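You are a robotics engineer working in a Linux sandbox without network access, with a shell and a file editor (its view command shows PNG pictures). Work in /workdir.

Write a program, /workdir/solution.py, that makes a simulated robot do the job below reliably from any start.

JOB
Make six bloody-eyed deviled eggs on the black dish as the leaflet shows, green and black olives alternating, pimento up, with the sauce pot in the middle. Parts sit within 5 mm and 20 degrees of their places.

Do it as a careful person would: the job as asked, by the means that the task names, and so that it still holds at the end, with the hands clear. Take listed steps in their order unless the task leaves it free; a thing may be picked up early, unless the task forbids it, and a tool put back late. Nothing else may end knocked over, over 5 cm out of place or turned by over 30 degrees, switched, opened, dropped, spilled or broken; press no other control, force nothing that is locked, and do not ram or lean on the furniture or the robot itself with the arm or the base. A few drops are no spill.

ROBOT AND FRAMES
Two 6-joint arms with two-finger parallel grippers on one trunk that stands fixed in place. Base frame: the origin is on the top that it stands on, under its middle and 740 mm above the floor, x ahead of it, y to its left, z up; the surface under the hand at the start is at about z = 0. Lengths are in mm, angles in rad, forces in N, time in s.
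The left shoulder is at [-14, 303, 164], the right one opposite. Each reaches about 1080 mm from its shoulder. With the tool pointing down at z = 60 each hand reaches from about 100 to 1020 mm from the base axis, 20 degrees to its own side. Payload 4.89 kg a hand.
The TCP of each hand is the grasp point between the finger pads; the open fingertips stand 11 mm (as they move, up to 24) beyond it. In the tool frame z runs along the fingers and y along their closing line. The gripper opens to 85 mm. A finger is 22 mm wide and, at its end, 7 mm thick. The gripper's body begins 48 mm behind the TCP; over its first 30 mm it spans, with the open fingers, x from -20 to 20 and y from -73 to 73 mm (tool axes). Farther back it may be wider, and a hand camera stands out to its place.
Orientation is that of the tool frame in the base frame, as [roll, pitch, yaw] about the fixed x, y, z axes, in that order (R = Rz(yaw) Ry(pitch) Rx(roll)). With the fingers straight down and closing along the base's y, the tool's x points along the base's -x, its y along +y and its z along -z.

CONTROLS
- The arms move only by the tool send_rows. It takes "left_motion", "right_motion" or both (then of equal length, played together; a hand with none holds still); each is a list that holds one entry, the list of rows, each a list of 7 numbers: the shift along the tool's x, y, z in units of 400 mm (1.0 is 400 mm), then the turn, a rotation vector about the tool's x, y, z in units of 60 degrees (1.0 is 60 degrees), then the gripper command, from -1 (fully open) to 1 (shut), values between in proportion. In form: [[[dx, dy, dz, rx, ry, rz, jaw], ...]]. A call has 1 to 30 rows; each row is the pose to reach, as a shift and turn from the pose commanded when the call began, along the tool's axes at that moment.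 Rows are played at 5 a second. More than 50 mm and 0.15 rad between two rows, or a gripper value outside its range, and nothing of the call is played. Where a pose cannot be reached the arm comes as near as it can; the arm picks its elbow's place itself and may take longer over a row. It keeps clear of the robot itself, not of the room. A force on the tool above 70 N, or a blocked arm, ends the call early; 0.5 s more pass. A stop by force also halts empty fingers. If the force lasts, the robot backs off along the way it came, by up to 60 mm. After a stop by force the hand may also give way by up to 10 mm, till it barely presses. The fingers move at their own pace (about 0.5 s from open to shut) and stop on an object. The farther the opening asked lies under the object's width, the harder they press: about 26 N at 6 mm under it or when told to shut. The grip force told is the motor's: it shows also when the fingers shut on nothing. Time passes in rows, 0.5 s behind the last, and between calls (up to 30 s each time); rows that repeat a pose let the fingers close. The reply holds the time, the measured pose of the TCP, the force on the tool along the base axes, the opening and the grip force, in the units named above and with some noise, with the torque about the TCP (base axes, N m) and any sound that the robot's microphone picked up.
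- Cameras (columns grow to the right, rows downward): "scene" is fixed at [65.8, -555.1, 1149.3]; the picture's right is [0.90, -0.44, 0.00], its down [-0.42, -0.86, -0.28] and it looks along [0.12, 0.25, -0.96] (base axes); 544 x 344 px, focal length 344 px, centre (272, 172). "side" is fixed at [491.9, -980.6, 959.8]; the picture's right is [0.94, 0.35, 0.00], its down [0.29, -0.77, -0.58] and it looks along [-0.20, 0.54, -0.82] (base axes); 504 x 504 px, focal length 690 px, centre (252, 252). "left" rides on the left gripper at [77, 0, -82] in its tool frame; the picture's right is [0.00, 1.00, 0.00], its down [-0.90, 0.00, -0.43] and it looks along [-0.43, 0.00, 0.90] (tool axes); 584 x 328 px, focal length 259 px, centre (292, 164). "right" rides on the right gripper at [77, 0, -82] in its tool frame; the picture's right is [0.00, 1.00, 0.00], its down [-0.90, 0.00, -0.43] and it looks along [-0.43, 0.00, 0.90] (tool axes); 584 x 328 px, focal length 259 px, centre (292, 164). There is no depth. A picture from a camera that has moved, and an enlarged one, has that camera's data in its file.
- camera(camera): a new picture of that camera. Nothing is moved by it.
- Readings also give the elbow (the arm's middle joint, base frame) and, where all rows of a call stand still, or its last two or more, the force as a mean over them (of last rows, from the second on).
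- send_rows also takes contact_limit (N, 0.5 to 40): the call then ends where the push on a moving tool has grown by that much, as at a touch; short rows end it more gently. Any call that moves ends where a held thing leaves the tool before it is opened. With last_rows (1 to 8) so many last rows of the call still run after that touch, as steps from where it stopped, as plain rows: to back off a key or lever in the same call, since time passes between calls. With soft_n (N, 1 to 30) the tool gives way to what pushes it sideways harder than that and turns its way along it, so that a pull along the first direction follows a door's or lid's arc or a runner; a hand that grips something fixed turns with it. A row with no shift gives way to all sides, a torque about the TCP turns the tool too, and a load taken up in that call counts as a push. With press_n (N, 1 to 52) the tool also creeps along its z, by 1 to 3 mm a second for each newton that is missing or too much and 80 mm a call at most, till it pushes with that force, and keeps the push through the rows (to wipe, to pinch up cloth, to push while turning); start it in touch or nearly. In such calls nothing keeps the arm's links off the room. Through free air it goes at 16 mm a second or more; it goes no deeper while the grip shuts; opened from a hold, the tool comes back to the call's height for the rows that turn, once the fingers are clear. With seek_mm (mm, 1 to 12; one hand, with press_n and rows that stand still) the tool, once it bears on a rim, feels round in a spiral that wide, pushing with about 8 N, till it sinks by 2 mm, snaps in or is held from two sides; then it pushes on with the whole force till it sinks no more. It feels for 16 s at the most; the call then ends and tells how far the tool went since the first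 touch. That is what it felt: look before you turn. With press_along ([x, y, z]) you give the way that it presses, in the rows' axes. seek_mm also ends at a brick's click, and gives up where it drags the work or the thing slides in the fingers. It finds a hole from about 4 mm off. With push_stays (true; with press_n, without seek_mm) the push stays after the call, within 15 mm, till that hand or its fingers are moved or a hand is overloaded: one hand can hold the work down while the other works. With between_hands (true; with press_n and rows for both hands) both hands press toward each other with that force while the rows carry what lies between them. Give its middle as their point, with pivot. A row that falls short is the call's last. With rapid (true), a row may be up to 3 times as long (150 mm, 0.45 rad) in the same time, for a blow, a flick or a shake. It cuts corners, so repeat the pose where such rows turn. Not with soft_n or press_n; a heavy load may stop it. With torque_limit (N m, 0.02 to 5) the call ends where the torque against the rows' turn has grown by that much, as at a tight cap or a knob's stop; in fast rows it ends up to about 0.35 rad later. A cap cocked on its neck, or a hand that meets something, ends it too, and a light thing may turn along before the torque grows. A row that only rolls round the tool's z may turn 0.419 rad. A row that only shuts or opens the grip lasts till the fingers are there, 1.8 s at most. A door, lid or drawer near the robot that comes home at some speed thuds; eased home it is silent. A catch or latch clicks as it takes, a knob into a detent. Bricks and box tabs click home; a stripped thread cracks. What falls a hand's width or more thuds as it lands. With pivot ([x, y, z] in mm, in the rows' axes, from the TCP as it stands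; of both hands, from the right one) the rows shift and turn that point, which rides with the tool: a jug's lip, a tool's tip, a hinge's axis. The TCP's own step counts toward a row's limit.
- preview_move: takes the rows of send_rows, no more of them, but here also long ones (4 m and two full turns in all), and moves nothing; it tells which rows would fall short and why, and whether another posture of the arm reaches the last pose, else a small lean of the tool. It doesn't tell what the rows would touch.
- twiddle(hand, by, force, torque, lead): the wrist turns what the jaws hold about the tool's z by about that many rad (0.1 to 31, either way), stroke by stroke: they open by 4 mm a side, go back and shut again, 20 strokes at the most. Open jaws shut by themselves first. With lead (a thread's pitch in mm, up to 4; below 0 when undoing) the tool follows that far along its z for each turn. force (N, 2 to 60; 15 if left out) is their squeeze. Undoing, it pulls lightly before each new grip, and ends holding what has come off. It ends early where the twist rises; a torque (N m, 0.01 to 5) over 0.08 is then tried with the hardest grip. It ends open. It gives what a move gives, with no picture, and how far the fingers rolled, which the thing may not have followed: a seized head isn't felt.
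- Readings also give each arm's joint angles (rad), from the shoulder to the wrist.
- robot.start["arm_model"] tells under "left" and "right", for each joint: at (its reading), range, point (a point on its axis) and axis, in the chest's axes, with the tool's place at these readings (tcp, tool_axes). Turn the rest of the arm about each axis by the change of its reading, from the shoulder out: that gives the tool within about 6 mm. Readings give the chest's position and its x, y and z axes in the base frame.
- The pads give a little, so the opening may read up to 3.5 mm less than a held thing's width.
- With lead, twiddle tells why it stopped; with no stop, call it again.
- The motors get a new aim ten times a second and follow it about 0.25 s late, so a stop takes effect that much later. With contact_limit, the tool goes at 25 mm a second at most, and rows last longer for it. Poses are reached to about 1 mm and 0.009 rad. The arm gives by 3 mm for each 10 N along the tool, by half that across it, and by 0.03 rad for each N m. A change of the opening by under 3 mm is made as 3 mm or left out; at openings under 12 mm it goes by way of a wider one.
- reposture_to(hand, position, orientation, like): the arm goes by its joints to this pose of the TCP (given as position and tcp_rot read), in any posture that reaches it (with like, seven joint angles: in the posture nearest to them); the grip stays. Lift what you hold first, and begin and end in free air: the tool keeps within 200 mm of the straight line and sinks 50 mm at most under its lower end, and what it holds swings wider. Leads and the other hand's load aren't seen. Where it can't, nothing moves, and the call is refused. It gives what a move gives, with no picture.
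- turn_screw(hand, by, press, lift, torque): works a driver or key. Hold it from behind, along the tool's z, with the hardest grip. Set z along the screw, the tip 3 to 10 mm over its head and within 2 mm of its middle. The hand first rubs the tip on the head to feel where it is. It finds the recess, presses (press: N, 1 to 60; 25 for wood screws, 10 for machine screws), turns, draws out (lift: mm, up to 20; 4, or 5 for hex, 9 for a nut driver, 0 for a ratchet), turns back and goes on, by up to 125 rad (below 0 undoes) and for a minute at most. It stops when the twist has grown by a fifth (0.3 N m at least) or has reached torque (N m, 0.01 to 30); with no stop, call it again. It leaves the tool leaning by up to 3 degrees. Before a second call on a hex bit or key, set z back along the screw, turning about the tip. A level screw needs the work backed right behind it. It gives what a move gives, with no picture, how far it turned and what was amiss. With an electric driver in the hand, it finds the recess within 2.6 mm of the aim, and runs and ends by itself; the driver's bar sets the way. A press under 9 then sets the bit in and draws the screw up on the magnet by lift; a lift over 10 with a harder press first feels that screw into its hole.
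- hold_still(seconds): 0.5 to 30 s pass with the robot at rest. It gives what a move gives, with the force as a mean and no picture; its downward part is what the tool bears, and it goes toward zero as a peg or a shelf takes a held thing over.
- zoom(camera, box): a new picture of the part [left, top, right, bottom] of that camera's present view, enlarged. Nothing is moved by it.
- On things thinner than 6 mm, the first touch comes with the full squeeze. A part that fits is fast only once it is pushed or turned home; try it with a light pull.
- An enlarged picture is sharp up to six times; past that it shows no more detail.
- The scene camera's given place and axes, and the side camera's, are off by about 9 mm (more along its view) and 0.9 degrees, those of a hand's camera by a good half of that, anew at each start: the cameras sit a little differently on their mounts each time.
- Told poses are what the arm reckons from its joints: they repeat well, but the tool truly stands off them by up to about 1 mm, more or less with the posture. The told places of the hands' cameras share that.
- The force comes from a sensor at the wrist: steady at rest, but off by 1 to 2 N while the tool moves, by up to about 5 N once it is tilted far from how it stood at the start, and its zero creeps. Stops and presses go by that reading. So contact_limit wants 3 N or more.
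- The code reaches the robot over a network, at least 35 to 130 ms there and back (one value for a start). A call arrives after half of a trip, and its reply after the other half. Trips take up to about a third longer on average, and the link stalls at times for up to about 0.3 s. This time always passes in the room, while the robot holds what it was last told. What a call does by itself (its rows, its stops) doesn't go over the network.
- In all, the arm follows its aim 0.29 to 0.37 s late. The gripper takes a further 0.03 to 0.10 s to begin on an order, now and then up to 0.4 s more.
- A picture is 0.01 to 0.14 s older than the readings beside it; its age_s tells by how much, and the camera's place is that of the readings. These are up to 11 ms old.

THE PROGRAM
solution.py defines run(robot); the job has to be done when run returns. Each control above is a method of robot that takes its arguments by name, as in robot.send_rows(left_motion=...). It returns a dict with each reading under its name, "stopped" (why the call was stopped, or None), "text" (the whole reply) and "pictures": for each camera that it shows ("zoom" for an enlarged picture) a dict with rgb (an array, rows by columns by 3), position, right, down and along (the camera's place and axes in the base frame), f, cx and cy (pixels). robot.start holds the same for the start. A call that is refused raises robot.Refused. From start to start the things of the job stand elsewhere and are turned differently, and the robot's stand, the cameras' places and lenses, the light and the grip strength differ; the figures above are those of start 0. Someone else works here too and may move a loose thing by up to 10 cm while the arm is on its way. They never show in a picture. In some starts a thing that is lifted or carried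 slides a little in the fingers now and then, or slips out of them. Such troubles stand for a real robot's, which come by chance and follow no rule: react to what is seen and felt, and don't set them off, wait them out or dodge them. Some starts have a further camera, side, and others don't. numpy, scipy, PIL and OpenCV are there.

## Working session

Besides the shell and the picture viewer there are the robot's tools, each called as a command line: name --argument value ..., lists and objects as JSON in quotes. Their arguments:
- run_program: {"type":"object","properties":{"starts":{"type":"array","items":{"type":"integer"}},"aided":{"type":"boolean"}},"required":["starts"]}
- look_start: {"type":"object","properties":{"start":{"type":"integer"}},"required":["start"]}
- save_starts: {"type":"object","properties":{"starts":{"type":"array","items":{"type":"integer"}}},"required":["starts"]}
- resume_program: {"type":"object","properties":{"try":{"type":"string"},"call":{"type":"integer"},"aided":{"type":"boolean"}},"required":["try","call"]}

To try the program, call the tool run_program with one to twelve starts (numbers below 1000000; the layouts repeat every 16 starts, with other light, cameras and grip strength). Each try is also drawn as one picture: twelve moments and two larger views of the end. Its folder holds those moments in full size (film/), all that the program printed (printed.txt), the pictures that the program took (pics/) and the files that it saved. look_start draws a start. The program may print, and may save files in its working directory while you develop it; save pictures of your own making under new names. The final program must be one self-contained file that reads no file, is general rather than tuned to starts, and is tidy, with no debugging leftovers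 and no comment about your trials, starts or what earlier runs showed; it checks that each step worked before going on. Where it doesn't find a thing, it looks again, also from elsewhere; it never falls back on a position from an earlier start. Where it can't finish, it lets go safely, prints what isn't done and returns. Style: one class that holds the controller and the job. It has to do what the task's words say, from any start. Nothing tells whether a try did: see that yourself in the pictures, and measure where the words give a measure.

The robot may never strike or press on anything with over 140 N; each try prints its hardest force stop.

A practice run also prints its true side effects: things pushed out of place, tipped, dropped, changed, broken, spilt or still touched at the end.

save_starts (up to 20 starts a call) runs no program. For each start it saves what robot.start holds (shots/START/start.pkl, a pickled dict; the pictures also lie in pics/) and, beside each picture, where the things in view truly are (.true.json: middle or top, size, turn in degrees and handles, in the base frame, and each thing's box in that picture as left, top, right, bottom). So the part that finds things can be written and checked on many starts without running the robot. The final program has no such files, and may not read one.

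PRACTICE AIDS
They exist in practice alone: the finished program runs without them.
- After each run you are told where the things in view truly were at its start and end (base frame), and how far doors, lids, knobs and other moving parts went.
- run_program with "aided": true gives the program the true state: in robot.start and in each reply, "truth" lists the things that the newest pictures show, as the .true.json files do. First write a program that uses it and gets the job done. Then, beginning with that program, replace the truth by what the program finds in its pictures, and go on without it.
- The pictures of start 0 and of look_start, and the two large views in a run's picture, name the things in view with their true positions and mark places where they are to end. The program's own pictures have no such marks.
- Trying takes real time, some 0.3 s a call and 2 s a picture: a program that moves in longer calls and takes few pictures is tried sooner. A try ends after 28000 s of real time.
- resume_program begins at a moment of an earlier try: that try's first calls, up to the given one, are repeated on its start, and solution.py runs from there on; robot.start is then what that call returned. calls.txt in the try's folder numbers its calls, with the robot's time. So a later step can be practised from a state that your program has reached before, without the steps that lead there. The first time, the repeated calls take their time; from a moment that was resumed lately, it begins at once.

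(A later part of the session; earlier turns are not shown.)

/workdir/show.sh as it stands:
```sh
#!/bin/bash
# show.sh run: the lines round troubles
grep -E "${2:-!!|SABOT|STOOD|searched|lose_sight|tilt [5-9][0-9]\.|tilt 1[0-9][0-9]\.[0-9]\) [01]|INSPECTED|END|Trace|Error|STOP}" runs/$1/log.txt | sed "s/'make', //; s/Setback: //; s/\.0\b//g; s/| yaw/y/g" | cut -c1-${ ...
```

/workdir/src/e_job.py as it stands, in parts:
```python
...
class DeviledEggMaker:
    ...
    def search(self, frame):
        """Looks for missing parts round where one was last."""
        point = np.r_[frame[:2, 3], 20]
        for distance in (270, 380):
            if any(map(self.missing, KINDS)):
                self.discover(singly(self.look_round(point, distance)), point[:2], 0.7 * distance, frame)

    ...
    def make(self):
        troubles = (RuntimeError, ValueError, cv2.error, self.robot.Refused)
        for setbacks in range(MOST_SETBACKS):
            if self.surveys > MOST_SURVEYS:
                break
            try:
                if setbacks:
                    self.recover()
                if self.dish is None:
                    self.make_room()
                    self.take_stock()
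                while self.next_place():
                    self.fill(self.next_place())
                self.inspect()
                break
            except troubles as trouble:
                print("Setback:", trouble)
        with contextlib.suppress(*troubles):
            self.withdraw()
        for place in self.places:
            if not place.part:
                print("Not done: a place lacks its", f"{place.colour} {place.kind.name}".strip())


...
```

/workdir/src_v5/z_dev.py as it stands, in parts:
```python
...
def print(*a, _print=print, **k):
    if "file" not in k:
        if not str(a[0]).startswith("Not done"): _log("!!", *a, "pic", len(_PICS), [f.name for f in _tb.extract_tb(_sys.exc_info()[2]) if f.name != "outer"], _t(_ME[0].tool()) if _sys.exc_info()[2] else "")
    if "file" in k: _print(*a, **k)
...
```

```bash
cd /workdir; for s in 500 498; do echo == $s; ./show.sh 037_start$s '!!|SABOT|STOOD|FALLEN|lose_sight|tilt [5-9][0-9]\.|tilt 1[0-9][0-9]\.[0-9]\) [01]|INSPECTED|END|Trace|Error|STOP' 160 | head -95; done
```

```text
== 500
[205]   lower short 0.4 STOP (282 -315.1 41.3 y -28 tilt 8) 41.2 4.2
[222.7]   lose_sight (92.9 -147.8 19 y 4 tilt 0) 0.02   TRUE ? pic 59
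[222.7] !! the egg half is not where it was pic 59 ['fill', '_pick2', 'pick', 'lose_sight'] (92.3 -147.2 73.7 y 94 tilt 0)
[457.2] SABOTAGE yolk 1.25 10 -35 0.8 -1
[457.2] !! the yolk slipped out pic 116 ['fill', '_pick2', 'lose_hold'] (83.2 -619.9 47.5 y 30 tilt 31)
[474.2] examine yolk  (91.7 -614.6 20.6 y -8 tilt 68.6) 0.94   TRUE err [ 1.7  0.4 -0.5] yaw -55 tilt 70 yolk  pic 124
[474.2]   FALLEN grip, closing line off by 41
[510.6]   lose_sight (91.7 -614.6 20.6 y -8 tilt 68.6) 0.89   TRUE err [ -0.4 -20.6  -0.5] yaw 38 tilt 70 yolk  pic 125
[510.6] !! the yolk was not between the fingers pic 125 ['fill', '_pick2', 'pick', 'squeeze', 'lose_sight'] (95.3 -620.7 34.8 y -105 tilt 40)
[526.5] examine yolk  (91.3 -588.4 19.6 y 0 tilt 71.5) 0.93   TRUE err [ 0.8  0.5 -0.9] yaw 38 tilt 70 yolk  pic 133
[526.5]   FALLEN grip, closing line off by 66
[564.7] STOOD (303.7 -55.4 25.2 y -135 tilt 68) pic 134
[564.7] !! the yolk had fallen over pic 134 ['fill'] (298.2 -64.2 109.1 y 0 tilt 33)
[621.5] SABOTAGE yolk 1.25 0 -20 -0.8 1
[621.5] !! the yolk slipped out pic 147 ['fill', '_pick2', 'lose_hold'] (81.5 -677 53.4 y -136 tilt 81)
[638.8] examine yolk  (83 -659.7 19.9 y -10 tilt 71.3) 0.93   TRUE err [ 0.2  0.2 -0.6] yaw -81 tilt 70 yolk  pic 155
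[638.8]   FALLEN grip, closing line off by 55
[655.6] !! the yolk slipped out pic 156 ['fill', 'stand_up', 'put_down', 'travel', 'follow', 'play', 'lose_hold'] (433.5 -421.2 114.3 y -27 tilt 1)
[718.7] !! the yolk slipped out pic 173 ['fill', '_pick2', 'pick', 'rise', 'play', 'lose_hold'] (450.8 -472.6 78.1 y -0 tilt 1)
[743.3] examine yolk  (300.5 -54 25.4 y -134 tilt 68.8) 0.87   TRUE err [ 0.8 -0.2  0.5] yaw -132 tilt 70 yolk  pic 181
[743.3]   FALLEN grip, closing line off by 64
[771.1] !! the yolk slipped out pic 182 ['fill', '_pick2', 'pick', 'rise', 'play', 'lose_hold'] (308.5 -61.5 88.8 y 12 tilt 33)
[787.7] examine yolk  (203.7 31.4 33.9 y -5 tilt 77.8) 0.59   TRUE ? pic 190
[787.7]   FALLEN grip, closing line off by 0
[816.9]   lower short 11 STOP (129.3 -39.3 40.5 y 126 tilt 33) 26.5 17.3
[819.9] STOOD (121.6 -28.8 32.9 y 37 tilt 11.7) pic 191
[819.9] !! the yolk had fallen over pic 191 ['fill'] (128.7 -39.6 110.7 y 126 tilt 33)
[829]   lose_sight (122.3 -27.8 28.2 y 37 tilt 0) 0.42   TRUE ? pic 195
[829] !! the yolk is not where it was pic 195 ['fill', 'examine', 'lose_sight'] (164.8 23.8 87.6 y 81 tilt 26)
[849.7] examine yolk  (303.6 -15.6 16.3 y 17 tilt 69.4) 0.76   TRUE err [ 0.7  0.8 -0.6] yaw -128 tilt 70 yolk  pic 203
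[849.7]   FALLEN grip, closing line off by 14
[858.7]   lower short 1.9 STOP (300.9 -12.9 32.3 y 110 tilt 9) 39.7 0.2
[868.6]   lower short 0.9 STOP (409 -74.7 39.3 y 108 tilt 43) 27.9 7.7
[871.6] STOOD (415.2 -89.1 31.4 y -15 tilt 21.9) pic 204
[871.6] !! the yolk had fallen over pic 204 ['fill'] (408.9 -74.5 109.2 y 108 tilt 43)
[914.7]   lose_sight (494.7 -517 38.5 y -1 tilt 0) 0.37   TRUE ? pic 216
[914.7] !! the yolk is not where it was pic 216 ['fill', 'examine', 'lose_sight'] (462.6 -581.7 77.4 y -133 tilt 40)
[938.1]   lose_sight (503.8 -491.7 30 y -0 tilt 0) 0.39   TRUE ? pic 224
[938.1] !! the yolk is not where it was pic 224 ['fill', 'examine', 'lose_sight'] (433.9 -472 109.7 y -129 tilt 0)
[975.6]   lose_sight (522.2 -388.9 33.7 y 5 tilt 0) 0.43   TRUE ? pic 236
[975.6] !! the yolk is not where it was pic 236 ['fill', 'examine', 'lose_sight'] (434.7 -444.1 120.2 y -116 tilt 40)
[1022.7]   lose_sight (524.8 -427 42 y -1 tilt 0) 0.45   TRUE ? pic 248
[1022.7] !! the yolk is not where it was pic 248 ['fill', 'examine', 'lose_sight'] (438.4 -421.5 148.1 y -121 tilt 11)
[1054]   lose_sight (525.2 -502.8 35.8 y 2 tilt 0) 0.41   TRUE ? pic 260
[1054] !! the yolk is not where it was pic 260 ['fill', 'examine', 'lose_sight'] (432.4 -455.2 208.5 y -128 tilt 11)
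[1108.3]   lose_sight (498.6 -263.5 28.8 y -0 tilt 0) 0.38   TRUE ? pic 273
[1108.3] !! the yolk is not where it was pic 273 ['fill', '_pick2', 'pick', 'lose_sight'] (493.4 -263.5 87 y -0 tilt 33)
[1147.5]   lower short 18.7 STOP (489.2 -263.1 59.5 y 165 tilt 40) 40.7 0.1
[1147.5] !! the fingers met something at the yolk pic 282 ['fill', '_pick2', 'pick', 'fail_at'] (489.2 -263.1 59.5 y 165 tilt 40)
[1174.3]   lose_sight (501.6 -266.9 30.1 y -0 tilt 0) 0.38   TRUE ? pic 287
[1174.3] !! the yolk is not where it was pic 287 ['fill', '_pick2', 'pick', 'lose_sight'] (494.8 -264.4 88 y -15 tilt 40)
[1191.6]   lose_sight (503.8 -269.7 27.9 y 0 tilt 0) 0.58   TRUE ? pic 295
[1191.6] !! the yolk is not where it was pic 295 ['fill', 'examine', 'lose_sight'] (419.6 -291.8 143.8 y -102 tilt 12)
[1211.8]   lose_sight (397.8 -97.8 26.6 y -1 tilt 0) 0.21   TRUE ? pic 303
[1211.8] !! the yolk is not where it was pic 303 ['fill', 'examine', 'lose_sight'] (376.9 -128 94 y -77 tilt 0)
[1248]   lose_sight (512.5 -351.1 32.5 y -0 tilt 0) 0.47   TRUE ? pic 315
[1248] !! the yolk is not where it was pic 315 ['fill', 'examine', 'lose_sight'] (404.5 -406.7 112.4 y -112 tilt 40)
[1262.9]   lose_sight (502.5 -270 29.1 y -0 tilt 0) 0.57   TRUE ? pic 323
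[1262.9] !! the yolk is not where it was pic 323 ['fill', 'examine', 'lose_sight'] (436.3 -346.9 110.8 y -101 tilt 40)
[1277.7]   lose_sight (503.3 -269.6 29 y 0 tilt 0) 0.56   TRUE ? pic 331
[1277.7] !! the yolk is not where it was pic 331 ['fill', 'examine', 'lose_sight'] (436.1 -346.9 111.2 y -102 tilt 40)
[1313.7]   lose_sight (324.3 -73.6 16.8 y 1 tilt 0) 0.22   TRUE ? pic 343
[1313.7] !! the yolk is not where it was pic 343 ['fill', 'examine', 'lose_sight'] (319.5 -121 85.7 y -67 tilt 11)
[1335.5] searched (502.2 -266.9 29.7 y -0 tilt 180) missing [0, 0, 0, 0] last [('yolk', '', '(300.1 -142.2 10.4 y 1 tilt 78.9)')] pic 351
[1354.3]   lose_sight (308.5 -148.5 8.3 y -5 tilt 0) 0.19   TRUE ? pic 355
[1354.3] !! the yolk is not where it was pic 355 ['fill', 'examine', 'lose_sight'] (259.2 -218.5 64.6 y -71 tilt 26)
[1397.3]   lose_sight (493.8 -314.6 26.8 y 0 tilt 0) 0.54   TRUE ? pic 367
[1397.3] !! the yolk is not where it was pic 367 ['fill', 'examine', 'lose_sight'] (392.9 -379.2 109.9 y -107 tilt 40)
[1412.4]   lose_sight (501 -268.8 33.6 y -0 tilt 0) 0.57   TRUE ? pic 375
[1412.4] !! the yolk is not where it was pic 375 ['fill', 'examine', 'lose_sight'] (408.1 -341.5 110.3 y -102 tilt 40)
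[1440.2]   lower short 20.1 STOP (491.9 -271.2 65.7 y -165 tilt 40) 41.6 0
[1440.2] !! the fingers met something at the yolk pic 384 ['fill', '_pick2', 'pick', 'fail_at'] (491.9 -271.2 65.7 y -165 tilt 40)
[1452.4]   lose_sight (502.1 -267.9 32.3 y -0 tilt 0) 0.58   TRUE ? pic 388
[1452.4] !! the yolk is not where it was pic 388 ['fill', 'examine', 'lose_sight'] (407.3 -341 115.3 y -101 tilt 40)
[1467.8]   lose_sight (502 -269.8 28.7 y -0 tilt 0) 0.57   TRUE ? pic 396
[1467.8] !! the yolk is not where it was pic 396 ['fill', 'examine', 'lose_sight'] (408.1 -341.7 111.7 y -102 tilt 40)
[1482.7]   lose_sight (502.1 -269.9 28.3 y 0 tilt 0) 0.56   TRUE ? pic 404
[1482.7] !! the yolk is not where it was pic 404 ['fill', 'examine', 'lose_sight'] (435.8 -348.1 112.3 y -102 tilt 40)
[1574.9] !! no yolk was at hand pic 440 ['fill'] (442.1 -273.6 164.2 y 89 tilt 26)
[1588.5] examine yolk  (310.2 -44.1 24.6 y -9 tilt 70.3) 0.93   TRUE err [-0.3  0.2 -0.1] yaw -71 tilt 70 yolk  pic 444
[1588.5]   FALLEN grip, closing line off by 0
[1609.6] STOOD (408.7 -82.4 30.4 y -6 tilt 0.3) pic 445
[1609.6] !! the yolk had fallen over pic 445 ['fill'] (400.6 -93.3 108.9 y 54 tilt 30)
[1629.3] !! the yolk slipped out pic 450 ['fill', '_pick2', 'pick', 'rise', 'play', 'lose_hold'] (408.8 -82.6 86.2 y 53 tilt 0)
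[1636.5] searched (408.8 -82.6 86.2 y 53 tilt 0) missing [0, 0, 0, 0] last [('yolk', '', '(408.3 -102.2 27.6 y 0 tilt 51.2)')] pic 454
[1653.5] examine yolk  (408.2 -102.2 28.7 y 1 tilt 51) 0.85   TRUE err [ 0.6  1.  -0.2] yaw -128 tilt 50 yolk  pic 458
[1653.5]   FALLEN grip, closing line off by 33
[1671.9]   lower short 0.4 STOP (426.5 -174.8 42.5 y 54 tilt 8) 28.8 6.2
[1674.9] STOOD (419.4 -177.7 30.5 y 9 tilt 33.6) pic 459
[1674.9] !! the yolk had fallen over pic 459 ['fill'] (426.1 -174.8 112.4 y 54 tilt 8)
[1677] END cpu 382 rss 273
== 498
[227.4]   lose_sight (229.3 55.1 27.6 y 54 tilt 0) 0.08   TRUE ? pic 59
[227.4] !! the egg half is not where it was pic 59 ['fill', '_pick2', 'pick', 'lose_sight'] (229.3 55 85.1 y 54 tilt 0)
[298.9]   FALLEN grip, closing line off by 0
[311.8] !! the egg half slipped out pic 84 ['fill', '_pick2', 'pick', 'rise', 'play', 'lose_hold'] (402.9 160.7 65.1 y 105 tilt 37)
[418.7] SABOTAGE yolk 0.95 0 0 -0.8 1
[418.7] !! the yolk slipped out pic 109 ['fill', '_pick2', 'lose_hold'] (217.9 -412.9 73.8 y -31 tilt 87)
[436.5] examine yolk  (194.6 -422.8 21 y 19 tilt 69.9) 0.86   TRUE err [-0.2  0.9  0.3] yaw -140 tilt 70 yolk  pic 117
[436.5]   FALLEN grip, closing line off by 42
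[436.5] !! there is no clear way pic 117 ['fill', '_pick2', 'pick', 'travel', 'fail_at'] (199.2 -327.1 79.6 y 37 tilt 25)
[448.2] examine yolk  (194.7 -423.1 19.6 y 19 tilt 71.7) 0.89   TRUE err [-0.1  0.7 -0.8] yaw -140 tilt 70 yolk  pic 121
[448.2]   FALLEN grip, closing line off by 67
[460.7] !! the yolk slipped out pic 122 ['fill', '_pick2', 'pick', 'rise', 'play', 'lose_hold'] (201.2 -413.7 62.3 y 6 tilt 40)
[478] examine yolk  (190.4 -423.4 19.8 y 8 tilt 70.9) 0.96   TRUE err [-0.5  0.8 -0.8] yaw -150 tilt 70 yolk  pic 130
[478]   FALLEN grip, closing line off by 71
[514.2] STOOD (288.1 3.8 24.7 y 16 tilt 70.8) pic 131
[514.2] !! the yolk had fallen over pic 131 ['fill'] (292.4 15.6 108.3 y 18 tilt 41)
[582.6] SABOTAGE yolk 1.25 25 -20 -1.6 -1
[582.6] !! the yolk slipped out pic 144 ['fill', '_pick2', 'lose_hold'] (221 -320 60.8 y -77 tilt 39)
[600.4] examine yolk  (224.9 -330.3 20.7 y 9 tilt 70.8) 0.96   TRUE err [ 1.  -0.4  0.1] yaw -174 tilt 70 yolk  pic 152
[600.4]   FALLEN grip, closing line off by 66
[611.8] !! the yolk slipped out pic 153 ['fill', '_pick2', 'pick', 'rise', 'play', 'lose_hold'] (231 -339.7 61.7 y -4 tilt 33)
[628.5] examine yolk  (225.6 -331.5 20.2 y 5 tilt 70) 0.99   TRUE err [ 0.7 -0.8 -0.5] yaw -178 tilt 70 yolk  pic 161
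[628.5]   FALLEN grip, closing line off by 65
[642.4] !! the yolk slipped out pic 162 ['fill', '_pick2', 'pick', 'rise', 'play', 'lose_hold'] (230.5 -339 69.4 y 21 tilt 26)
[658.2] examine yolk  (223.9 -333 19.3 y 12 tilt 69.6) 0.91   TRUE err [ 0.4 -0.9 -1.5] yaw -171 tilt 70 yolk  pic 170
[658.2]   FALLEN grip, closing line off by 65
[668.1] !! the yolk slipped out pic 171 ['fill', '_pick2', 'pick', 'rise', 'play', 'lose_hold'] (228.1 -340 62.4 y 29 tilt 18)
[684.4] examine yolk  (223 -334.8 20.1 y 17 tilt 70.1) 0.98   TRUE err [ 0.7 -0.5 -0.6] yaw -165 tilt 70 yolk  pic 179
[684.4]   FALLEN grip, closing line off by 42
[709.6] STOOD (318.7 88.1 25.1 y 131 tilt 67.6) pic 180
[709.6] !! the yolk had fallen over pic 180 ['fill'] (324.1 99.4 109.5 y 90 tilt 43)
[763.3] SABOTAGE yolk 1.25 0 0 0.8 1
[763.3] !! the yolk slipped out pic 193 ['fill', '_pick2', 'lose_hold'] (271.9 -455 74.4 y 61 tilt 81)
[808.9] examine yolk  (275.3 -471.6 19.2 y -24 tilt 70.9) 0.92   TRUE ? pic 209
[808.9]   FALLEN grip, closing line off by 66
[821.8] !! the yolk slipped out pic 210 ['fill', '_pick2', 'pick', 'rise', 'play', 'lose_hold'] (269 -477.4 62.1 y -55 tilt 9)
[838.1] examine yolk  (275.6 -473.9 20 y -31 tilt 71.9) 0.88   TRUE ? pic 218
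[838.1]   FALLEN grip, closing line off by 0
[871] STOOD (265.4 -464.7 25.8 y 172 tilt 0.3) pic 219
[871] !! the yolk had fallen over pic 219 ['fill'] (275.1 -457 103.3 y -144 tilt 32)
[911.2] examine yolk  (288.5 5.3 24.5 y 16 tilt 71.4) 0.93   TRUE err [0.3 0.2 0. ] yaw -143 tilt 70 yolk  pic 231
[911.2]   FALLEN grip, closing line off by 0
[935.5] STOOD (394.9 11.3 30.5 y 102 tilt 0.7) pic 232
[935.5] !! the yolk had fallen over pic 232 ['fill'] (382.7 7.6 107.8 y 18 tilt 32)
[969.5] examine yolk  (318.8 86.4 23.9 y 132 tilt 71.5) 0.85   TRUE err [ 1.2 -0.3 -0.6] yaw -51 tilt 70 yolk  pic 244
[969.5]   FALLEN grip, closing line off by 0
[989.9] STOOD (394.4 11.2 30.1 y 154 tilt 0.4) pic 245
[989.9] !! the yolk had fallen over pic 245 ['fill'] (399.1 23.6 105.7 y 72 tilt 39)
[1041.7] SABOTAGE olive 1.25 0 0 0.8 1
[1041.7] !! the olive slipped out pic 258 ['fill', '_pick2', 'lose_hold'] (317.2 -331.2 68 y 61 tilt 72)
[1051.3] searched (317.2 -331.2 68 y 61 tilt 72) missing [0, 0, 0, 0] last [('olive', 'green', '(311.5 -343.9 13.8 y -23 tilt 77.7)')] pic 262
[1059.8] examine olive green (311.7 -344.2 13.6 y -23 tilt 76.7) 0.98   TRUE err [ 0.2 -1.1 -0. ] yaw -33 tilt 79 green pic 266
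[1059.8]   FALLEN grip, closing line off by 70
[1093.2] STOOD (393 17.6 21.7 y 12 tilt 70.3) pic 267
[1093.2] !! the olive had fallen over pic 267 ['fill'] (383.2 7.7 105.8 y 18 tilt 33)
[1160.7] examine olive green (395.4 16.5 17.6 y 18 tilt 80) 0.97   TRUE err [ 0.9 -0.9 -0.6] yaw 9 tilt 79 green pic 287
[1160.7]   FALLEN grip, closing line off by 0
[1183.6] STOOD (396.8 11.6 23.4 y -86 tilt 7) pic 288
[1183.6] !! the olive had fallen over pic 288 ['fill'] (381.4 6.4 105.8 y 18 tilt 33)
[1331.8] INSPECTED ['0.77', '0.78', '0.84', '0.85', '0.83', '0.83', '0.89'] pic 332
[1334.7] END cpu 157 rss 277
```

```bash
cd /workdir; awk -F'[][]' '$2+0>645 && $2+0<1130' runs/037_start500/log.txt | sed "s/'make', //; s/Setback: //; s/\.0\b//g; s/| yaw/y/g" | cut -c1-175 | grep -v "jaw\|seat"
```

```text
[647.3]   squeeze 26.2 28.3 6.3 last fit 0.87
[655.6]   lose_hold (433.5 -421.2 114.3 y -27 tilt 1) stopped in row 5 (right hand): the held thing left the tool; the commanded pose is now the measured one 26 0
[655.6] !! the yolk slipped out pic 156 ['fill', 'stand_up', 'put_down', 'travel', 'follow', 'play', 'lose_hold'] (433.5 -421.2 114.3 y -27 tilt 1)
[662.6] searched (433.5 -421.2 114.3 y -27 tilt 1) missing [0, 0, 0, 0] last [('yolk', '', '(450.9 -472.9 21.4 y -0 tilt 0)')] pic 160
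[670.1] examine yolk  (148.5 -667 25.6 y 0 tilt 0) 0.94   TRUE ? pic 164
[670.1]   grip (148.5 -667 36.8 y -75 tilt 0) w 29 cost 0.00 0 0
[680.9]   squeeze 25.9 27.3 4 last fit 0.93
[688.3]   hold 0.92 [-0.02  0.1  -0.33  0.59 -0.36 -0.  ]   TRUE ? pic 166
[693.6]   lower short 0.6  (338.3 -278.2 53.2 y 17 tilt 1) 27.3 3.7
[696.6]   DONE 0.96 (-0 0.5 0.3 y -0 tilt 0.1)   TRUE ? pic 168
[704.1] examine yolk  (451.3 -472.6 21.4 y -0 tilt 0) 1.00   TRUE err [ 0.3  0.4 -0.6] yaw 168 tilt 0 yolk  pic 172
[704.1]   grip (451.3 -472.6 32.7 y -0 tilt 0) w 29 cost 0.00 0 0
[713.8]   stopped: stopped in row 3 (right hand): the held thing left the tool; the commanded pose is now the measured one (450.9 -472.4 32.8 y -0 tilt 1)
[717]   squeeze 26.1 27.5 4.1 last fit 0.99
[718.7]   lose_hold (450.8 -472.6 78.1 y -0 tilt 1) None 27.5 0.2
[718.7] !! the yolk slipped out pic 173 ['fill', '_pick2', 'pick', 'rise', 'play', 'lose_hold'] (450.8 -472.6 78.1 y -0 tilt 1)
[726.1] searched (450.8 -472.6 78.1 y -0 tilt 1) missing [0, 0, 0, 0] last [('yolk', '', '(501.7 -518.7 33.4 y -1 tilt 28.7)')] pic 177
[743.3] examine yolk  (300.5 -54 25.4 y -134 tilt 68.8) 0.87   TRUE err [ 0.8 -0.2  0.5] yaw -132 tilt 70 yolk  pic 181
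[743.3]   FALLEN grip, closing line off by 64
[743.3]   grip (308.4 -61 43.5 y 12 tilt 33) w 27.6 cost 14.14 33 3
[766.7]   stopped: stopped in row 3 (right hand): the held thing left the tool; the commanded pose is now the measured one (308.7 -61.1 44.3 y 12 tilt 33)
[769.5]   squeeze 20.5 22.1 5 last fit 0.84
[771.1]   lose_hold (308.5 -61.5 88.8 y 12 tilt 33) stopped in row 5 (right hand): the held thing left the tool; the commanded pose is now the measured one 19.9 0
[771.1] !! the yolk slipped out pic 182 ['fill', '_pick2', 'pick', 'rise', 'play', 'lose_hold'] (308.5 -61.5 88.8 y 12 tilt 33)
[778.3] searched (308.5 -61.5 88.8 y 12 tilt 33) missing [0, 0, 0, 0] last [('yolk', '', '(203 20.9 38.1 y 0 tilt 0)')] pic 186
[787.7] examine yolk  (203.7 31.4 33.9 y -5 tilt 77.8) 0.59   TRUE ? pic 190
[787.7]   FALLEN grip, closing line off by 0
[787.7]   grip (203.9 32.8 49.5 y 85 tilt 33) w 28.4 cost 34.48 33 0
[804]   squeeze 24.7 26.5 17.9 last fit 0.55
[816.9]   lower short 11 STOP (129.3 -39.3 40.5 y 126 tilt 33) 26.5 17.3
[819.9] STOOD (121.6 -28.8 32.9 y 37 tilt 11.7) pic 191
[819.9] !! the yolk had fallen over pic 191 ['fill'] (128.7 -39.6 110.7 y 126 tilt 33)
[829]   lose_sight (122.3 -27.8 28.2 y 37 tilt 0) 0.42   TRUE ? pic 195
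[829] !! the yolk is not where it was pic 195 ['fill', 'examine', 'lose_sight'] (164.8 23.8 87.6 y 81 tilt 26)
[838.8] searched (121.6 -28.8 32.9 y 37 tilt 168) missing [0, 0, 0, 0] last [('yolk', '', '(297.2 -4.7 19.4 y 1 tilt 26.9)')] pic 199
[849.7] examine yolk  (303.6 -15.6 16.3 y 17 tilt 69.4) 0.76   TRUE err [ 0.7  0.8 -0.6] yaw -128 tilt 70 yolk  pic 203
[849.7]   FALLEN grip, closing line off by 14
[849.7]   grip (301.1 -13.1 30.5 y 110 tilt 9) w 28.5 cost 7.40 -9 0
[858.7]   lower short 1.9 STOP (300.9 -12.9 32.3 y 110 tilt 9) 39.7 0.2
[860.4]   squeeze 26.1 27.9 8.1 last fit 0.74
[868.6]   lower short 0.9 STOP (409 -74.7 39.3 y 108 tilt 43) 27.9 7.7
[871.6] STOOD (415.2 -89.1 31.4 y -15 tilt 21.9) pic 204
[871.6] !! the yolk had fallen over pic 204 ['fill'] (408.9 -74.5 109.2 y 108 tilt 43)
[881.1] examine yolk  (407.9 -82.2 30.4 y -15 tilt 0) 0.92   TRUE err [-0.1  0.8 -0.6] yaw -109 tilt 0 yolk  pic 208
[881.1]   grip (407.9 -82.2 41.6 y 75 tilt 0) w 29 cost 0.00 0 0
[889.6]   squeeze 26.6 27.9 4.1 last fit 0.91
[894.7]   hold 0.97 [ 0.08  0.25  0.33 -0.04 -0.44 -0.  ]   TRUE err [ 0.6  0.7 -0.4] yaw 178 tilt 0 yolk  pic 210
[899.9]   lower short 0.2  (402.8 -377.9 54.2 y 3 tilt 1) 27.9 4.7
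[902.9]   DONE 0.89 (-0.3 -0.1 0.4 y -60 tilt 0.5)   TRUE err [-0.1  0.3  1.3] yaw 179 tilt 1 yolk  pic 212
[914.7]   lose_sight (494.7 -517 38.5 y -1 tilt 0) 0.37   TRUE ? pic 216
[914.7] !! the yolk is not where it was pic 216 ['fill', 'examine', 'lose_sight'] (462.6 -581.7 77.4 y -133 tilt 40)
[924.6] searched (450.8 -472.6 78.1 y -0 tilt 1) missing [0, 0, 0, 0] last [('yolk', '', '(502.4 -490 35.4 y -0 tilt 0)')] pic 220
[938.1]   lose_sight (503.8 -491.7 30 y -0 tilt 0) 0.39   TRUE ? pic 224
[938.1] !! the yolk is not where it was pic 224 ['fill', 'examine', 'lose_sight'] (433.9 -472 109.7 y -129 tilt 0)
[956.3] searched (450.8 -472.6 78.1 y -0 tilt 1) missing [0, 0, 0, 0] last [('yolk', '', '(518.1 -385.7 37.4 y 4 tilt 33.9)')] pic 232
[975.6]   lose_sight (522.2 -388.9 33.7 y 5 tilt 0) 0.43   TRUE ? pic 236
[975.6] !! the yolk is not where it was pic 236 ['fill', 'examine', 'lose_sight'] (434.7 -444.1 120.2 y -116 tilt 40)
[1001.1] searched (450.8 -472.6 78.1 y -0 tilt 1) missing [0, 0, 0, 0] last [('yolk', '', '(524.8 -429 32.3 y -0 tilt 0)')] pic 244
[1022.7]   lose_sight (524.8 -427 42 y -1 tilt 0) 0.45   TRUE ? pic 248
[1022.7] !! the yolk is not where it was pic 248 ['fill', 'examine', 'lose_sight'] (438.4 -421.5 148.1 y -121 tilt 11)
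[1039.2] searched (450.8 -472.6 78.1 y -0 tilt 1) missing [0, 0, 0, 0] last [('yolk', '', '(527.5 -490.2 28.3 y 2 tilt 28.7)')] pic 256
[1054]   lose_sight (525.2 -502.8 35.8 y 2 tilt 0) 0.41   TRUE ? pic 260
[1054] !! the yolk is not where it was pic 260 ['fill', 'examine', 'lose_sight'] (432.4 -455.2 208.5 y -128 tilt 11)
[1079.4] searched (450.8 -472.6 78.1 y -0 tilt 1) missing [0, 0, 0, 0] last [('yolk', '', '(497.5 -263.8 24.6 y -0 tilt 0)')] pic 268
[1092.5] examine yolk  (498.7 -263.3 28.5 y -0 tilt 0) 0.62   TRUE ? pic 272
[1092.5]   grip (493.4 -263.3 42 y -0 tilt 33) w 29 cost 1.15 -33 0
[1108.3]   lose_sight (498.6 -263.5 28.8 y -0 tilt 0) 0.38   TRUE ? pic 273
[1108.3] !! the yolk is not where it was pic 273 ['fill', '_pick2', 'pick', 'lose_sight'] (493.4 -263.5 87 y -0 tilt 33)
[1118.6] searched (498.7 -263.3 28.5 y -0 tilt 180) missing [0, 0, 0, 0] last [('yolk', '', '(498.9 -265.4 29.1 y -0 tilt 0)')] pic 277
[1125.2] examine yolk  (498 -265.4 27.7 y -0 tilt 0) 0.59   TRUE ? pic 281
[1125.2]   grip (490.6 -263.4 40.5 y 165 tilt 40) w 29 cost 1.40 40 0
```

```bash
cd /workdir; python - <<'E'
import re,glob,collections,numpy as np
D=collections.defaultdict(list)
for f in sorted(glob.glob('runs/0[23]*/log.txt')):
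    if int(f[5:8])<25: continue
    for l in open(f):
        m=re.match(r'\[ *([\d.]+)\] examine (\w+).*?\((\S+) (\S+) (\S+) \| yaw \S+ tilt (\S+)\) (\S+)\s+(TRUE err|TRUE \?)?',l)
        if m: D[m[2],float(m[6])>35,m[8]=='TRUE err'].append((float(m[7]),f[5:-8],m[1]))
for k,v in sorted(D.items()):
    a=np.array([x[0] for x in v]); print(k,len(a),np.percentile(a,[0,1,5,25,50]).round(2),sorted(v)[:4])
E
```

```text
('egg', False, False) 43 [0.78 0.81 0.84 0.9  0.93] [(0.78, '030_start318', '353.5'), (0.84, '026_start103', '283.4'), (0.84, '028_start174', '332.1'), (0.84, '030_start305', '235.9')]
('egg', False, True) 278 [0.67 0.75 0.85 0.91 0.93] [(0.67, '026_start97', '334.5'), (0.7, '030_start305', '351.5'), (0.74, '037_start497', '324.3'), (0.75, '034_start5020', '295.9')]
('egg', True, False) 6 [0.75 0.75 0.77 0.83 0.86] [(0.75, '029_start222', '376.6'), (0.83, '026_start98', '236.4'), (0.84, '030_start322', '323.1'), (0.88, '029_start222', '290.9')]
('egg', True, True) 3 [0.88 0.88 0.88 0.88 0.89] [(0.88, '026_start106', '304.4'), (0.89, '029_start218', '263.0'), (0.93, '031_start426', '321.5')]
('olive', False, False) 58 [0.85 0.86 0.89 0.95 0.97] [(0.85, '031_start415', '653.8'), (0.87, '028_start168', '841.8'), (0.89, '028_start168', '835.4'), (0.89, '034_start5020', '603.0')]
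('olive', False, True) 286 [0.79 0.81 0.85 0.93 0.96] [(0.79, '037_start501', '852.8'), (0.8, '028_start169', '591.4'), (0.81, '028_start168', '737.6'), (0.81, '028_start168', '746.5')]
('olive', True, False) 1 [1. 1. 1. 1. 1.] [(1.0, '025_start14', '1025.9')]
('olive', True, True) 21 [0.94 0.94 0.95 0.98 0.98] [(0.94, '037_start510', '1143.4'), (0.95, '037_start497', '1025.5'), (0.97, '025_start14', '881.8'), (0.97, '037_start498', '1160.7')]
('sauce', False, False) 56 [0.59 0.62 0.7  0.95 0.96] [(0.59, '025_start6', '1315.0'), (0.64, '025_start11', '1108.8'), (0.66, '025_start14', '1246.7'), (0.71, '025_start6', '1222.4')]
('sauce', True, False) 5 [0.74 0.74 0.75 0.81 0.83] [(0.74, '025_start6', '1280.9'), (0.81, '025_start11', '1076.1'), (0.83, '025_start6', '1187.6'), (0.84, '025_start14', '1198.9')]
('yolk', False, False) 61 [0.59 0.6  0.62 0.91 0.93] [(0.59, '037_start500', '1125.2'), (0.61, '037_start500', '1159.1'), (0.61, '037_start500', '1427.4'), (0.62, '037_start500', '1092.5')]
('yolk', False, True) 289 [0.83 0.86 0.89 0.91 0.93] [(0.83, '028_start168', '551.2'), (0.86, '026_start103', '520.8'), (0.86, '028_start168', '587.9'), (0.86, '030_start322', '404.2')]
('yolk', True, False) 7 [0.59 0.61 0.67 0.85 0.86] [(0.59, '037_start500', '787.7'), (0.85, '025_start6', '584.5'), (0.85, '037_start499', '593.9'), (0.86, '037_start501', '584.4')]
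('yolk', True, True) 39 [0.76 0.79 0.85 0.86 0.93] [(0.76, '037_start500', '849.7'), (0.83, '037_start510', '900.9'), (0.85, '025_start5', '417.9'), (0.85, '025_start5', '593.1')]
```

```bash
cd /workdir; python - <<'E'
import re,glob
R=[]
for f in sorted(glob.glob('runs/037*/log.txt')):
    L=open(f).read().splitlines()
    for i,l in enumerate(L):
        m=re.search(r'FALLEN grip, closing line off by (\d+)',l)
        if m:
            k=L[i-1].split()[2 if L[i-1][1]!=' ' else 3]; g=L[i+1].split('w ')[-1]; sq=''
            for x in L[i+2:]:
                if 'squeeze' in x and '!!' not in x: sq=' '.join(x.split('squeeze')[1].split()[:3])
                if 'STOOD' in x or '!!' in x: break
            R.append((k,int(m[1]),f[14:17],g,sq,re.sub(r"pic \d+.*?(rise|travel|squeeze|$).*",r'\1',x.split(']',1)[1])[:70]))
for r in sorted(R): print(*r)
E
grep -h "lose_hold (" runs/0[23]*/log.txt | grep -v "left the tool" | cut -c1-120 | awk '$NF<0.7' | head -20; grep -h "stopped:.*left the tool" runs/0[23]*/log.txt | cut -c1-160 | wc -l
```

```text
egg 0 498 55.0 cost 0.30 0.0 0 52.4 54.0 8.8  !! Setback: the egg half slipped out rise
egg 0 510 55.0 cost 1.21 -26.0 0 52.4 54.0 10.4  !! Setback: the egg half slipped out rise
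olive 0 497 17.5 cost 3.97 40.0 0 15.7 17.6 4.2  STOOD (224.9 -285.2 19.4 | yaw -24 tilt 4.3) 
olive 0 497 17.5 cost 4.09 40.0 0 15.3 17.1 5.4  STOOD (130.3 115.7 14.9 | yaw -8 tilt 5.5) 
olive 0 498 17.5 cost 4.19 40.0 0 15.7 17.2 5.0  STOOD (396.8 11.6 23.4 | yaw -86 tilt 7.0) 
olive 0 510 17.4 cost 5.88 -18.0 0 15.6 17.7 5.9  STOOD (122.8 -16.3 16.8 | yaw -51 tilt 20.4) 
olive 29 499 19.1 cost 9.16 26.0 0 17.3 19.6 3.6  STOOD (316.8 146.0 23.7 | yaw -83 tilt 33.2) 
olive 29 501 19.1 cost 8.55 40.0 0 17.3 18.5 4.3  STOOD (289.0 -334.6 20.4 | yaw -47 tilt 29.1) 
olive 70 498 17.5 cost 14.18 9.0 0 12.5 13.9 4.1  STOOD (393.0 17.6 21.7 | yaw 12 tilt 70.3) 
olive 71 497 17.3 cost 14.41 18.0 0 12.2 14.8 6.7  STOOD (324.1 102.3 23.0 | yaw -179 tilt 71.2) 
olive 78 510 16.1 cost 14.83 9.0 0 12.7 14.1 4.0  STOOD (284.1 -29.5 18.5 | yaw -4 tilt 77.9) 
yolk 0 497 28.3 cost 4.23 26.0 0 25.9 27.7 3.2  STOOD (323.8 113.1 31.2 | yaw 77 tilt 10.4) 
yolk 0 497 28.4 cost 1.68 40.0 0 26.0 27.2 4.5  STOOD (322.8 109.3 29.8 | yaw -89 tilt 0.2) 
yolk 0 497 28.4 cost 12.92 40.0 0 26.0 27.7 4.0  STOOD (168.9 -195.0 13.2 | yaw -70 tilt 106.6) 
yolk 0 498 28.3 cost 3.44 40.0 0 25.9 28.1 5.4  STOOD (394.9 11.3 30.5 | yaw 102 tilt 0.7) 
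yolk 0 498 28.4 cost 3.93 -33.0 0 26.0 27.6 5.0  STOOD (394.4 11.2 30.1 | yaw 154 tilt 0.4) 
yolk 0 498 28.4 cost 33.48 40.0 0 26.0 27.1 3.8  STOOD (265.4 -464.7 25.8 | yaw 172 tilt 0.3) 
yolk 0 499 28.4 cost 1.82 40.0 0 26.0 27.6 3.1  STOOD (315.5 142.2 31.3 | yaw -51 tilt 0.3) 
yolk 0 500 28.3 cost 3.34 40.0 0 25.9 27.3 3.6  STOOD (408.7 -82.4 30.4 | yaw -6 tilt 0.3) 
yolk 0 500 28.4 cost 34.48 33.0 0 24.7 26.5 17.9  STOOD (121.6 -28.8 32.9 | yaw 37 tilt 11.7) 
yolk 0 501 28.4 cost 3.25 40.0 0 26.0 27.3 3.6  STOOD (495.3 148.1 22.8 | yaw -120 tilt 0.6) 
yolk 0 501 28.4 cost 34.64 33.0 3 26.0 27.3 5.9  STOOD (178.4 -204.1 23.3 | yaw -79 tilt 4.9) 
yolk 0 510 28.3 cost 3.34 40.0 0 25.9 27.3 5.1  STOOD (283.7 -22.4 30.2 | yaw 139 tilt 0.3) 
yolk 0 510 28.4 cost 3.44 40.0 0 26.0 27.3 10.1  !! Setback: the yolk slipped out rise
yolk 0 510 28.4 cost 33.48 40.0 0 26.0 27.3 4.3  STOOD (361.8 -141.5 30.9 | yaw 16 tilt 0.2) 
yolk 14 500 28.5 cost 7.40 -9.0 0 26.1 27.9 8.1  STOOD (415.2 -89.1 31.4 | yaw -15 tilt 21.9) 
yolk 28 510 28.6 cost 7.84 40.0 0 26.2 28.5 9.3  STOOD (281.6 -17.5 30.9 | yaw -152 tilt 27.9) 
yolk 33 500 28.8 cost 7.95 -33.0 0 26.4 28.8 6.5  STOOD (419.4 -177.7 30.5 | yaw 9 tilt 33.6) 
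yolk 41 500 28.9 cost 9.92 40.0 0   !! Setback: the yolk was not between the fingers squeeze
yolk 42 498 28.9 cost 14.71 40.0 0 26.5 29.2 7.3  STOOD (318.7 88.1 25.1 | yaw 131 tilt 67.6) 
yolk 42 498 28.9 cost 40.96 -33.0 3   !! Setback: there is no clear way travel
yolk 42 501 28.9 cost 10.35 33.0 0 26.5 29.2 14.2  STOOD (382.9 62.8 30.4 | yaw 12 tilt 41.8) 
yolk 42 510 28.9 cost 10.20 40.0 0 26.5 29.1 11.1  STOOD (448.4 -32.4 30.3 | yaw 138 tilt 41.7) 
yolk 42 510 28.9 cost 10.22 40.0 0 26.5 28.8 9.7  STOOD (361.3 -134.9 29.2 | yaw -115 tilt 41.9) 
yolk 55 497 28.5 cost 13.09 18.0 3 26.1 28.3 6.1  STOOD (325.1 101.4 28.3 | yaw 139 tilt 54.9) 
yolk 55 499 28.5 cost 12.15 40.0 0 26.1 28.8 3.7  STOOD (298.8 -0.9 27.2 | yaw 1 tilt 54.3) 
yolk 55 500 28.6 cost 12.20 40.0 0 26.2 28.3 6.3  !! Setback: the yolk slipped out travel
yolk 55 501 28.6 cost 14.87 33.0 0 20.1 22.1 6.3  STOOD (315.8 153.2 26.5 | yaw 25 tilt 66.1) 
yolk 55 510 28.5 cost 12.20 40.0 0 24.7 24.9 6.4  STOOD (275.4 -19.1 29.7 | yaw 63 tilt 55.0) 
yolk 64 500 27.6 cost 14.14 33.0 3 20.5 22.1 5.0  !! Setback: the yolk slipped out rise
yolk 65 498 27.5 cost 13.31 18.0 0 25.1 26.8 3.4  !! Setback: the yolk slipped out rise
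yolk 65 498 27.5 cost 13.44 26.0 0 24.3 25.2 3.0  !! Setback: the yolk slipped out rise
yolk 66 497 27.3 cost 14.72 26.0 0 24.0 25.5 4.4  !! Setback: the yolk slipped out rise
yolk 66 498 27.4 cost 13.87 9.0 0 25.0 27.1 4.9  !! Setback: the yolk slipped out rise
yolk 66 498 27.4 cost 15.01 33.0 0 25.0 26.4 3.4  !! Setback: the yolk slipped out rise
yolk 66 500 27.3 cost 14.36 -18.0 0 24.9 27.5 9.1  STOOD (303.7 -55.4 25.2 | yaw -135 tilt 68.0) 
yolk 67 498 27.3 cost 13.84 40.0 0 24.0 24.8 6.3  !! Setback: the yolk slipped out rise
yolk 71 497 26.4 cost 14.41 26.0 0 21.1 22.4 3.1  STOOD (460.8 102.4 26.0 | yaw -4 tilt 71.1) 
yolk 71 498 26.5 cost 14.84 40.0 0 21.0 22.1 3.7  STOOD (288.1 3.8 24.7 | yaw 16 tilt 70.8) 
[478.9]   lose_hold (231.7 -555.1 93.8 | yaw 4 tilt 86) None 40.2 0.1
[651.4]   lose_hold (285.7 -612.2 73.2 | yaw 31 tilt 78) None 39.9 0.0
[787.5]   lose_hold (334.4 -514.8 68.5 | yaw -61 tilt 75) None 28.7 0.2
[891.1]   lose_hold (378.5 -543.1 69.5 | yaw 62 tilt 66) None 29.0 0.1
[1298.1]   lose_hold (340.0 -567.2 66.1 | yaw -38 tilt 78) None 29.0 0.2
[1457.6]   lose_hold (460.3 -544.5 80.3 | yaw -93 tilt 77) None 56.7 0.1
[1519.9]   lose_hold (374.5 -611.0 85.4 | yaw -28 tilt 65) None 57.0 0.0
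[422.3]   lose_hold (197.0 -587.7 76.7 | yaw -137 tilt 51) None 40.3 0.0
[621.7]   lose_hold (255.2 -651.8 93.7 | yaw 32 tilt 77) None 40.3 0.0
[889.2]   lose_hold (309.1 -537.8 71.0 | yaw -167 tilt 47) None 29.2 0.0
[1099.9]   lose_hold (353.3 -606.1 69.1 | yaw -30 tilt 75) None 29.2 0.0
[1223.6]   lose_hold (278.9 -605.4 73.5 | yaw 29 tilt 44) None 28.9 0.1
[400.1]   lose_hold (213.7 -644.2 73.9 | yaw -151 tilt 86) None 40.3 0.0
[516.7]   lose_hold (209.1 -700.2 74.2 | yaw 179 tilt 77) None 40.3 0.2
[639.5]   lose_hold (347.9 -599.4 66.2 | yaw -34 tilt 77) None 29.1 0.0
[731.9]   lose_hold (380.5 -663.6 88.9 | yaw -71 tilt 66) None 29.1 0.2
[843.0]   lose_hold (344.4 -659.3 66.4 | yaw -40 tilt 86) None 29.1 0.0
[989.3]   lose_hold (501.5 -649.3 81.9 | yaw -94 tilt 78) None 56.8 0.0
[1057.4]   lose_hold (376.6 -709.6 86.0 | yaw -38 tilt 78) None 57.6 0.0
[425.5]   lose_hold (232.2 -555.1 93.3 | yaw 2 tilt 86) None 40.2 0.1
79
```

```bash
cd /workdir; f() { awk -F'[][]' -v a=$2 -v b=$3 '$2+0>a && $2+0<b' runs/$1/log.txt | sed "s/'make', //; s/Setback: //; s/\.0\b//g; s/| yaw/y/g" | cut -c1-165 | grep -v "seat"; }; f 037_start498 280 345; echo; grep -n "FALLEN" runs/037_start510/log.txt | head -3; f 037_start510 300 380; echo; grep -h -A4 -E "examine egg.*tilt (2[0-9]|[3-9][0-9])\.[0-9]\)" runs/02[5-9]*/log.txt runs/03[0-6]*/log.txt | grep -E "examine|grip|squeeze|lose_hold" | sed "s/\.0\b//g; s/| yaw/y/g" | cut -c1-120
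```

```text
[283.4]   hold 1.04 [ 0.05  0.1  -0.21  1.53  0.1   0.18]   TRUE err [ 0.3 -0.5 -0.6] yaw -31 tilt 2 dyed  pic 77
[288.4]   lower short 0.6  (345.7 -209.9 40.4 y -31 tilt 2) 41.2 4.1
[291.5]   DONE 0.90 (0.3 -0.2 0.5 y 0 tilt 0.8)   TRUE err [0.4 0.6 0.2] yaw -31 tilt 0 dyed  pic 79
[298.9] examine egg half  (404 155.3 21.1 y 15 tilt 36.9) 0.89   TRUE ? pic 83
[298.9]   FALLEN grip, closing line off by 0
[298.9]   grip (403.5 161 28.6 y 105 tilt 37) w 55 cost 0.30 0 0
[310.6]   stopped: stopped in row 3 (right hand): the held thing left the tool; the commanded pose is now the measured one (402.9 160.6 28.7 y 104 tilt 37)
[310.6]   squeeze 52.4 54 8.8 last fit 0.85
[311.8]   lose_hold (402.9 160.7 65.1 y 105 tilt 37) stopped in row 4 (right hand): the held thing left the tool; the commanded pose is now the measured one 52.8 0
[311.8] !! the egg half slipped out pic 84 ['fill', '_pick2', 'pick', 'rise', 'play', 'lose_hold'] (402.9 160.7 65.1 y 105 tilt 37)
[321.1] searched (402.9 160.7 65.1 y 105 tilt 37) missing [0, 0, 0, 0] last [('egg half', '', '(404.6 155.4 21.1 y 12 tilt 31.9)')] pic 88
[329.4] examine egg half  (404.7 155.1 21.3 y 14 tilt 30.1) 0.91   TRUE ? pic 92
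[329.4]   grip (404.5 159.8 29.5 y 104 tilt 30) w 55 cost 0.30 0 0
[337.1]   squeeze 52.4 54 3.6 last fit 0.90
[343.2]   hold 1.01 [-0.25 -0.2  -0.04  3.19 -0.03  1.79]   TRUE ? pic 94

62:[330.9]   FALLEN grip, closing line off by 0
87:[446.8]   FALLEN grip, closing line off by 0
110:[550.4]   FALLEN grip, closing line off by 42
[307.2]   stopped: stopped in row 3 (right hand): the held thing left the tool; the commanded pose is now the measured one (125.7 -14.3 32.8 y 165 tilt 9)
[307.2]   squeeze 39.4 41.1 4.1 last fit 0.94
[315.4]   hold 1.05 [-0.12 -0.55 -0.31 -0.11  0.47  0.41]   TRUE err [0.4 0.4 0.6] yaw 149 tilt 0 dyed  pic 75
[320.6]   lower short 0.3  (383.2 -358.6 41.1 y 150 tilt 9) 41.1 4.4
[323.8]   DONE 0.96 (0 -0.3 0.8 y 0 tilt 0.4)   TRUE err [ 0.6 -0.   0.6] yaw 150 tilt 0 dyed  pic 77
[330.9] examine egg half  (494.8 -139.1 20.9 y 95 tilt 35.1) 0.89   TRUE ? pic 81
[330.9]   FALLEN grip, closing line off by 0
[330.9]   grip (500.7 -139.6 31.8 y 5 tilt 10) w 55 cost 1.21 -26 0
[346.4]   stopped: stopped in row 3 (right hand): the held thing left the tool; the commanded pose is now the measured one (501.6 -140 32.3 y 5 tilt 10)
[346.4]   squeeze 52.4 54 10.4 last fit 0.83
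[347.6]   lose_hold (501.1 -140.2 69.3 y 5 tilt 10) stopped in row 4 (right hand): the held thing left the tool; the commanded pose is now the measured one 52.5 0.1
[347.6] !! the egg half slipped out pic 82 ['fill', '_pick2', 'pick', 'rise', 'play', 'lose_hold'] (501.1 -140.2 69.3 y 5 tilt 10)
[357.6] searched (501.1 -140.2 69.3 y 5 tilt 10) missing [0, 0, 0, 0] last [('egg half', '', '(494.8 -139.6 21.2 y 97 tilt 32.2)')] pic 86
[369.6] examine egg half  (495.3 -139.6 20.7 y 96 tilt 29.8) 0.84   TRUE ? pic 90
[369.6]   grip (500.2 -140.2 32 y 6 tilt 6) w 55 cost 1.21 -26 0

[302.6] examine egg half  (494.6 -138.4 21.6 y 95 tilt 34.7) 0.85   TRUE ? pic 74
[302.6]   grip (500.4 -139 32.5 y 5 tilt 10) w 55 cost 1.21 -26 0
[320.7]   squeeze 51.9 53.9 4.5 last fit 0.86
[304.4] examine egg half  (217.5 184.8 21.2 y 104 tilt 42.5) 0.88   TRUE err [ 1.3  1.5 -0.1] yaw -76 tilt 41 dyed  pic 
[304.4]   grip (211.2 182 33.3 y 159 tilt 23) w 48.9 cost 3.80 -33 0
[297.5] examine egg half  (365.9 -29.6 22.2 y 139 tilt 32.2) 0.92   TRUE err [ 1.1 -0.8 -0.3] yaw -41 tilt 32 dyed  pic 
[297.5]   grip (367.4 -22.5 34.3 y -50 tilt 25) w 42 cost 0.63 18 0
[305.6]   squeeze 39.4 41.2 3.9 last fit 0.91
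[236.4] examine egg half  (403.6 156.7 21.1 y 15 tilt 37.1) 0.83   TRUE ? pic 58
[236.4]   grip (402.9 164 30.6 y -62 tilt 22) w 54.2 cost 2.68 18 0
[258.4]   squeeze 50.5 52 3.4 last fit 0.79
[332.1] examine egg half  (495.4 -138.5 21.5 y 96 tilt 34.8) 0.84   TRUE ? pic 81
[332.1]   grip (501.2 -139.2 32.4 y 6 tilt 11) w 55 cost 1.21 -26 0
[343.4]   squeeze 52.4 54 4.2 last fit 0.84
[313.1] examine egg half  (441.8 206.7 21.9 y 12 tilt 20.3) 0.91   TRUE err [0.8 0.2 0.5] yaw 11 tilt 19 dyed  pic 82
[313.1]   grip (441.7 210 30.8 y 102 tilt 20) w 55 cost 0.30 0 0
[320.8]   squeeze 52.4 54.5 3.3 last fit 0.90
[263] examine egg half  (216.7 183.3 20.7 y 104 tilt 42) 0.89   TRUE err [ 0.4 -0.1 -0.7] yaw -76 tilt 41 dyed  pic 74
[263]   grip (212.2 179.5 33.6 y -21 tilt 22) w 48.9 cost 4.05 40 0
[277.5]   squeeze 45.9 48 3.8 last fit 0.88
[290.9] examine egg half  (492.9 -138.6 20.9 y 96 tilt 35.1) 0.88   TRUE ? pic 73
[290.9]   grip (497.3 -139.5 32.9 y 6 tilt 6) w 55 cost 1.45 -33 0
[376.6] examine egg half  (492.5 -138.7 20.9 y 96 tilt 36.5) 0.75   TRUE ? pic 99
[376.6]   grip (498.6 -139.6 31.6 y 6 tilt 13) w 55 cost 1.21 -26 0
[388.6]   squeeze 52.4 54 4.5 last fit 0.75
[353.5] examine egg half  (494.6 -139 21.2 y 97 tilt 35) 0.78   TRUE ? pic 90
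[353.5]   grip (498.9 -140.2 33.2 y 7 tilt 8) w 55 cost 1.45 -33 0
[365.6]   squeeze 52.4 53.9 3.8 last fit 0.78
[323.1] examine egg half  (403.4 155.2 20.3 y 15 tilt 37) 0.84   TRUE ? pic 82
[323.1]   grip (402.9 160.9 27.8 y 105 tilt 37) w 55 cost 0.30 0 0
[334.3]   squeeze 52.4 53.9 5 last fit 0.83
[316.4] examine egg half  (364.1 -28.9 21.1 y 139 tilt 32.7) 0.81   TRUE err [-0.8 -0.3 -1.3] yaw -41 tilt 32 dyed  pic 
[316.4]   grip (365.1 -21.1 32.6 y 115 tilt 48) w 43 cost 2.42 18 0
[260.9] examine egg half  (441 205.2 20.7 y 12 tilt 20.6) 0.90   TRUE err [ 0.  -1.3 -0.7] yaw 11 tilt 19 dyed  pic 63
[260.9]   grip (441 208.5 29.6 y 102 tilt 21) w 55 cost 0.30 0 0
[271.4]   squeeze 51.9 53.9 3.5 last fit 0.89
[321.5] examine egg half  (215.2 182.6 20.6 y 104 tilt 41.7) 0.93   TRUE err [-1.2 -0.8 -0.9] yaw -76 tilt 41 dyed  pic 
[321.5]   grip (210.7 178.7 33.5 y -22 tilt 23) w 48.9 cost 4.05 40 0
```

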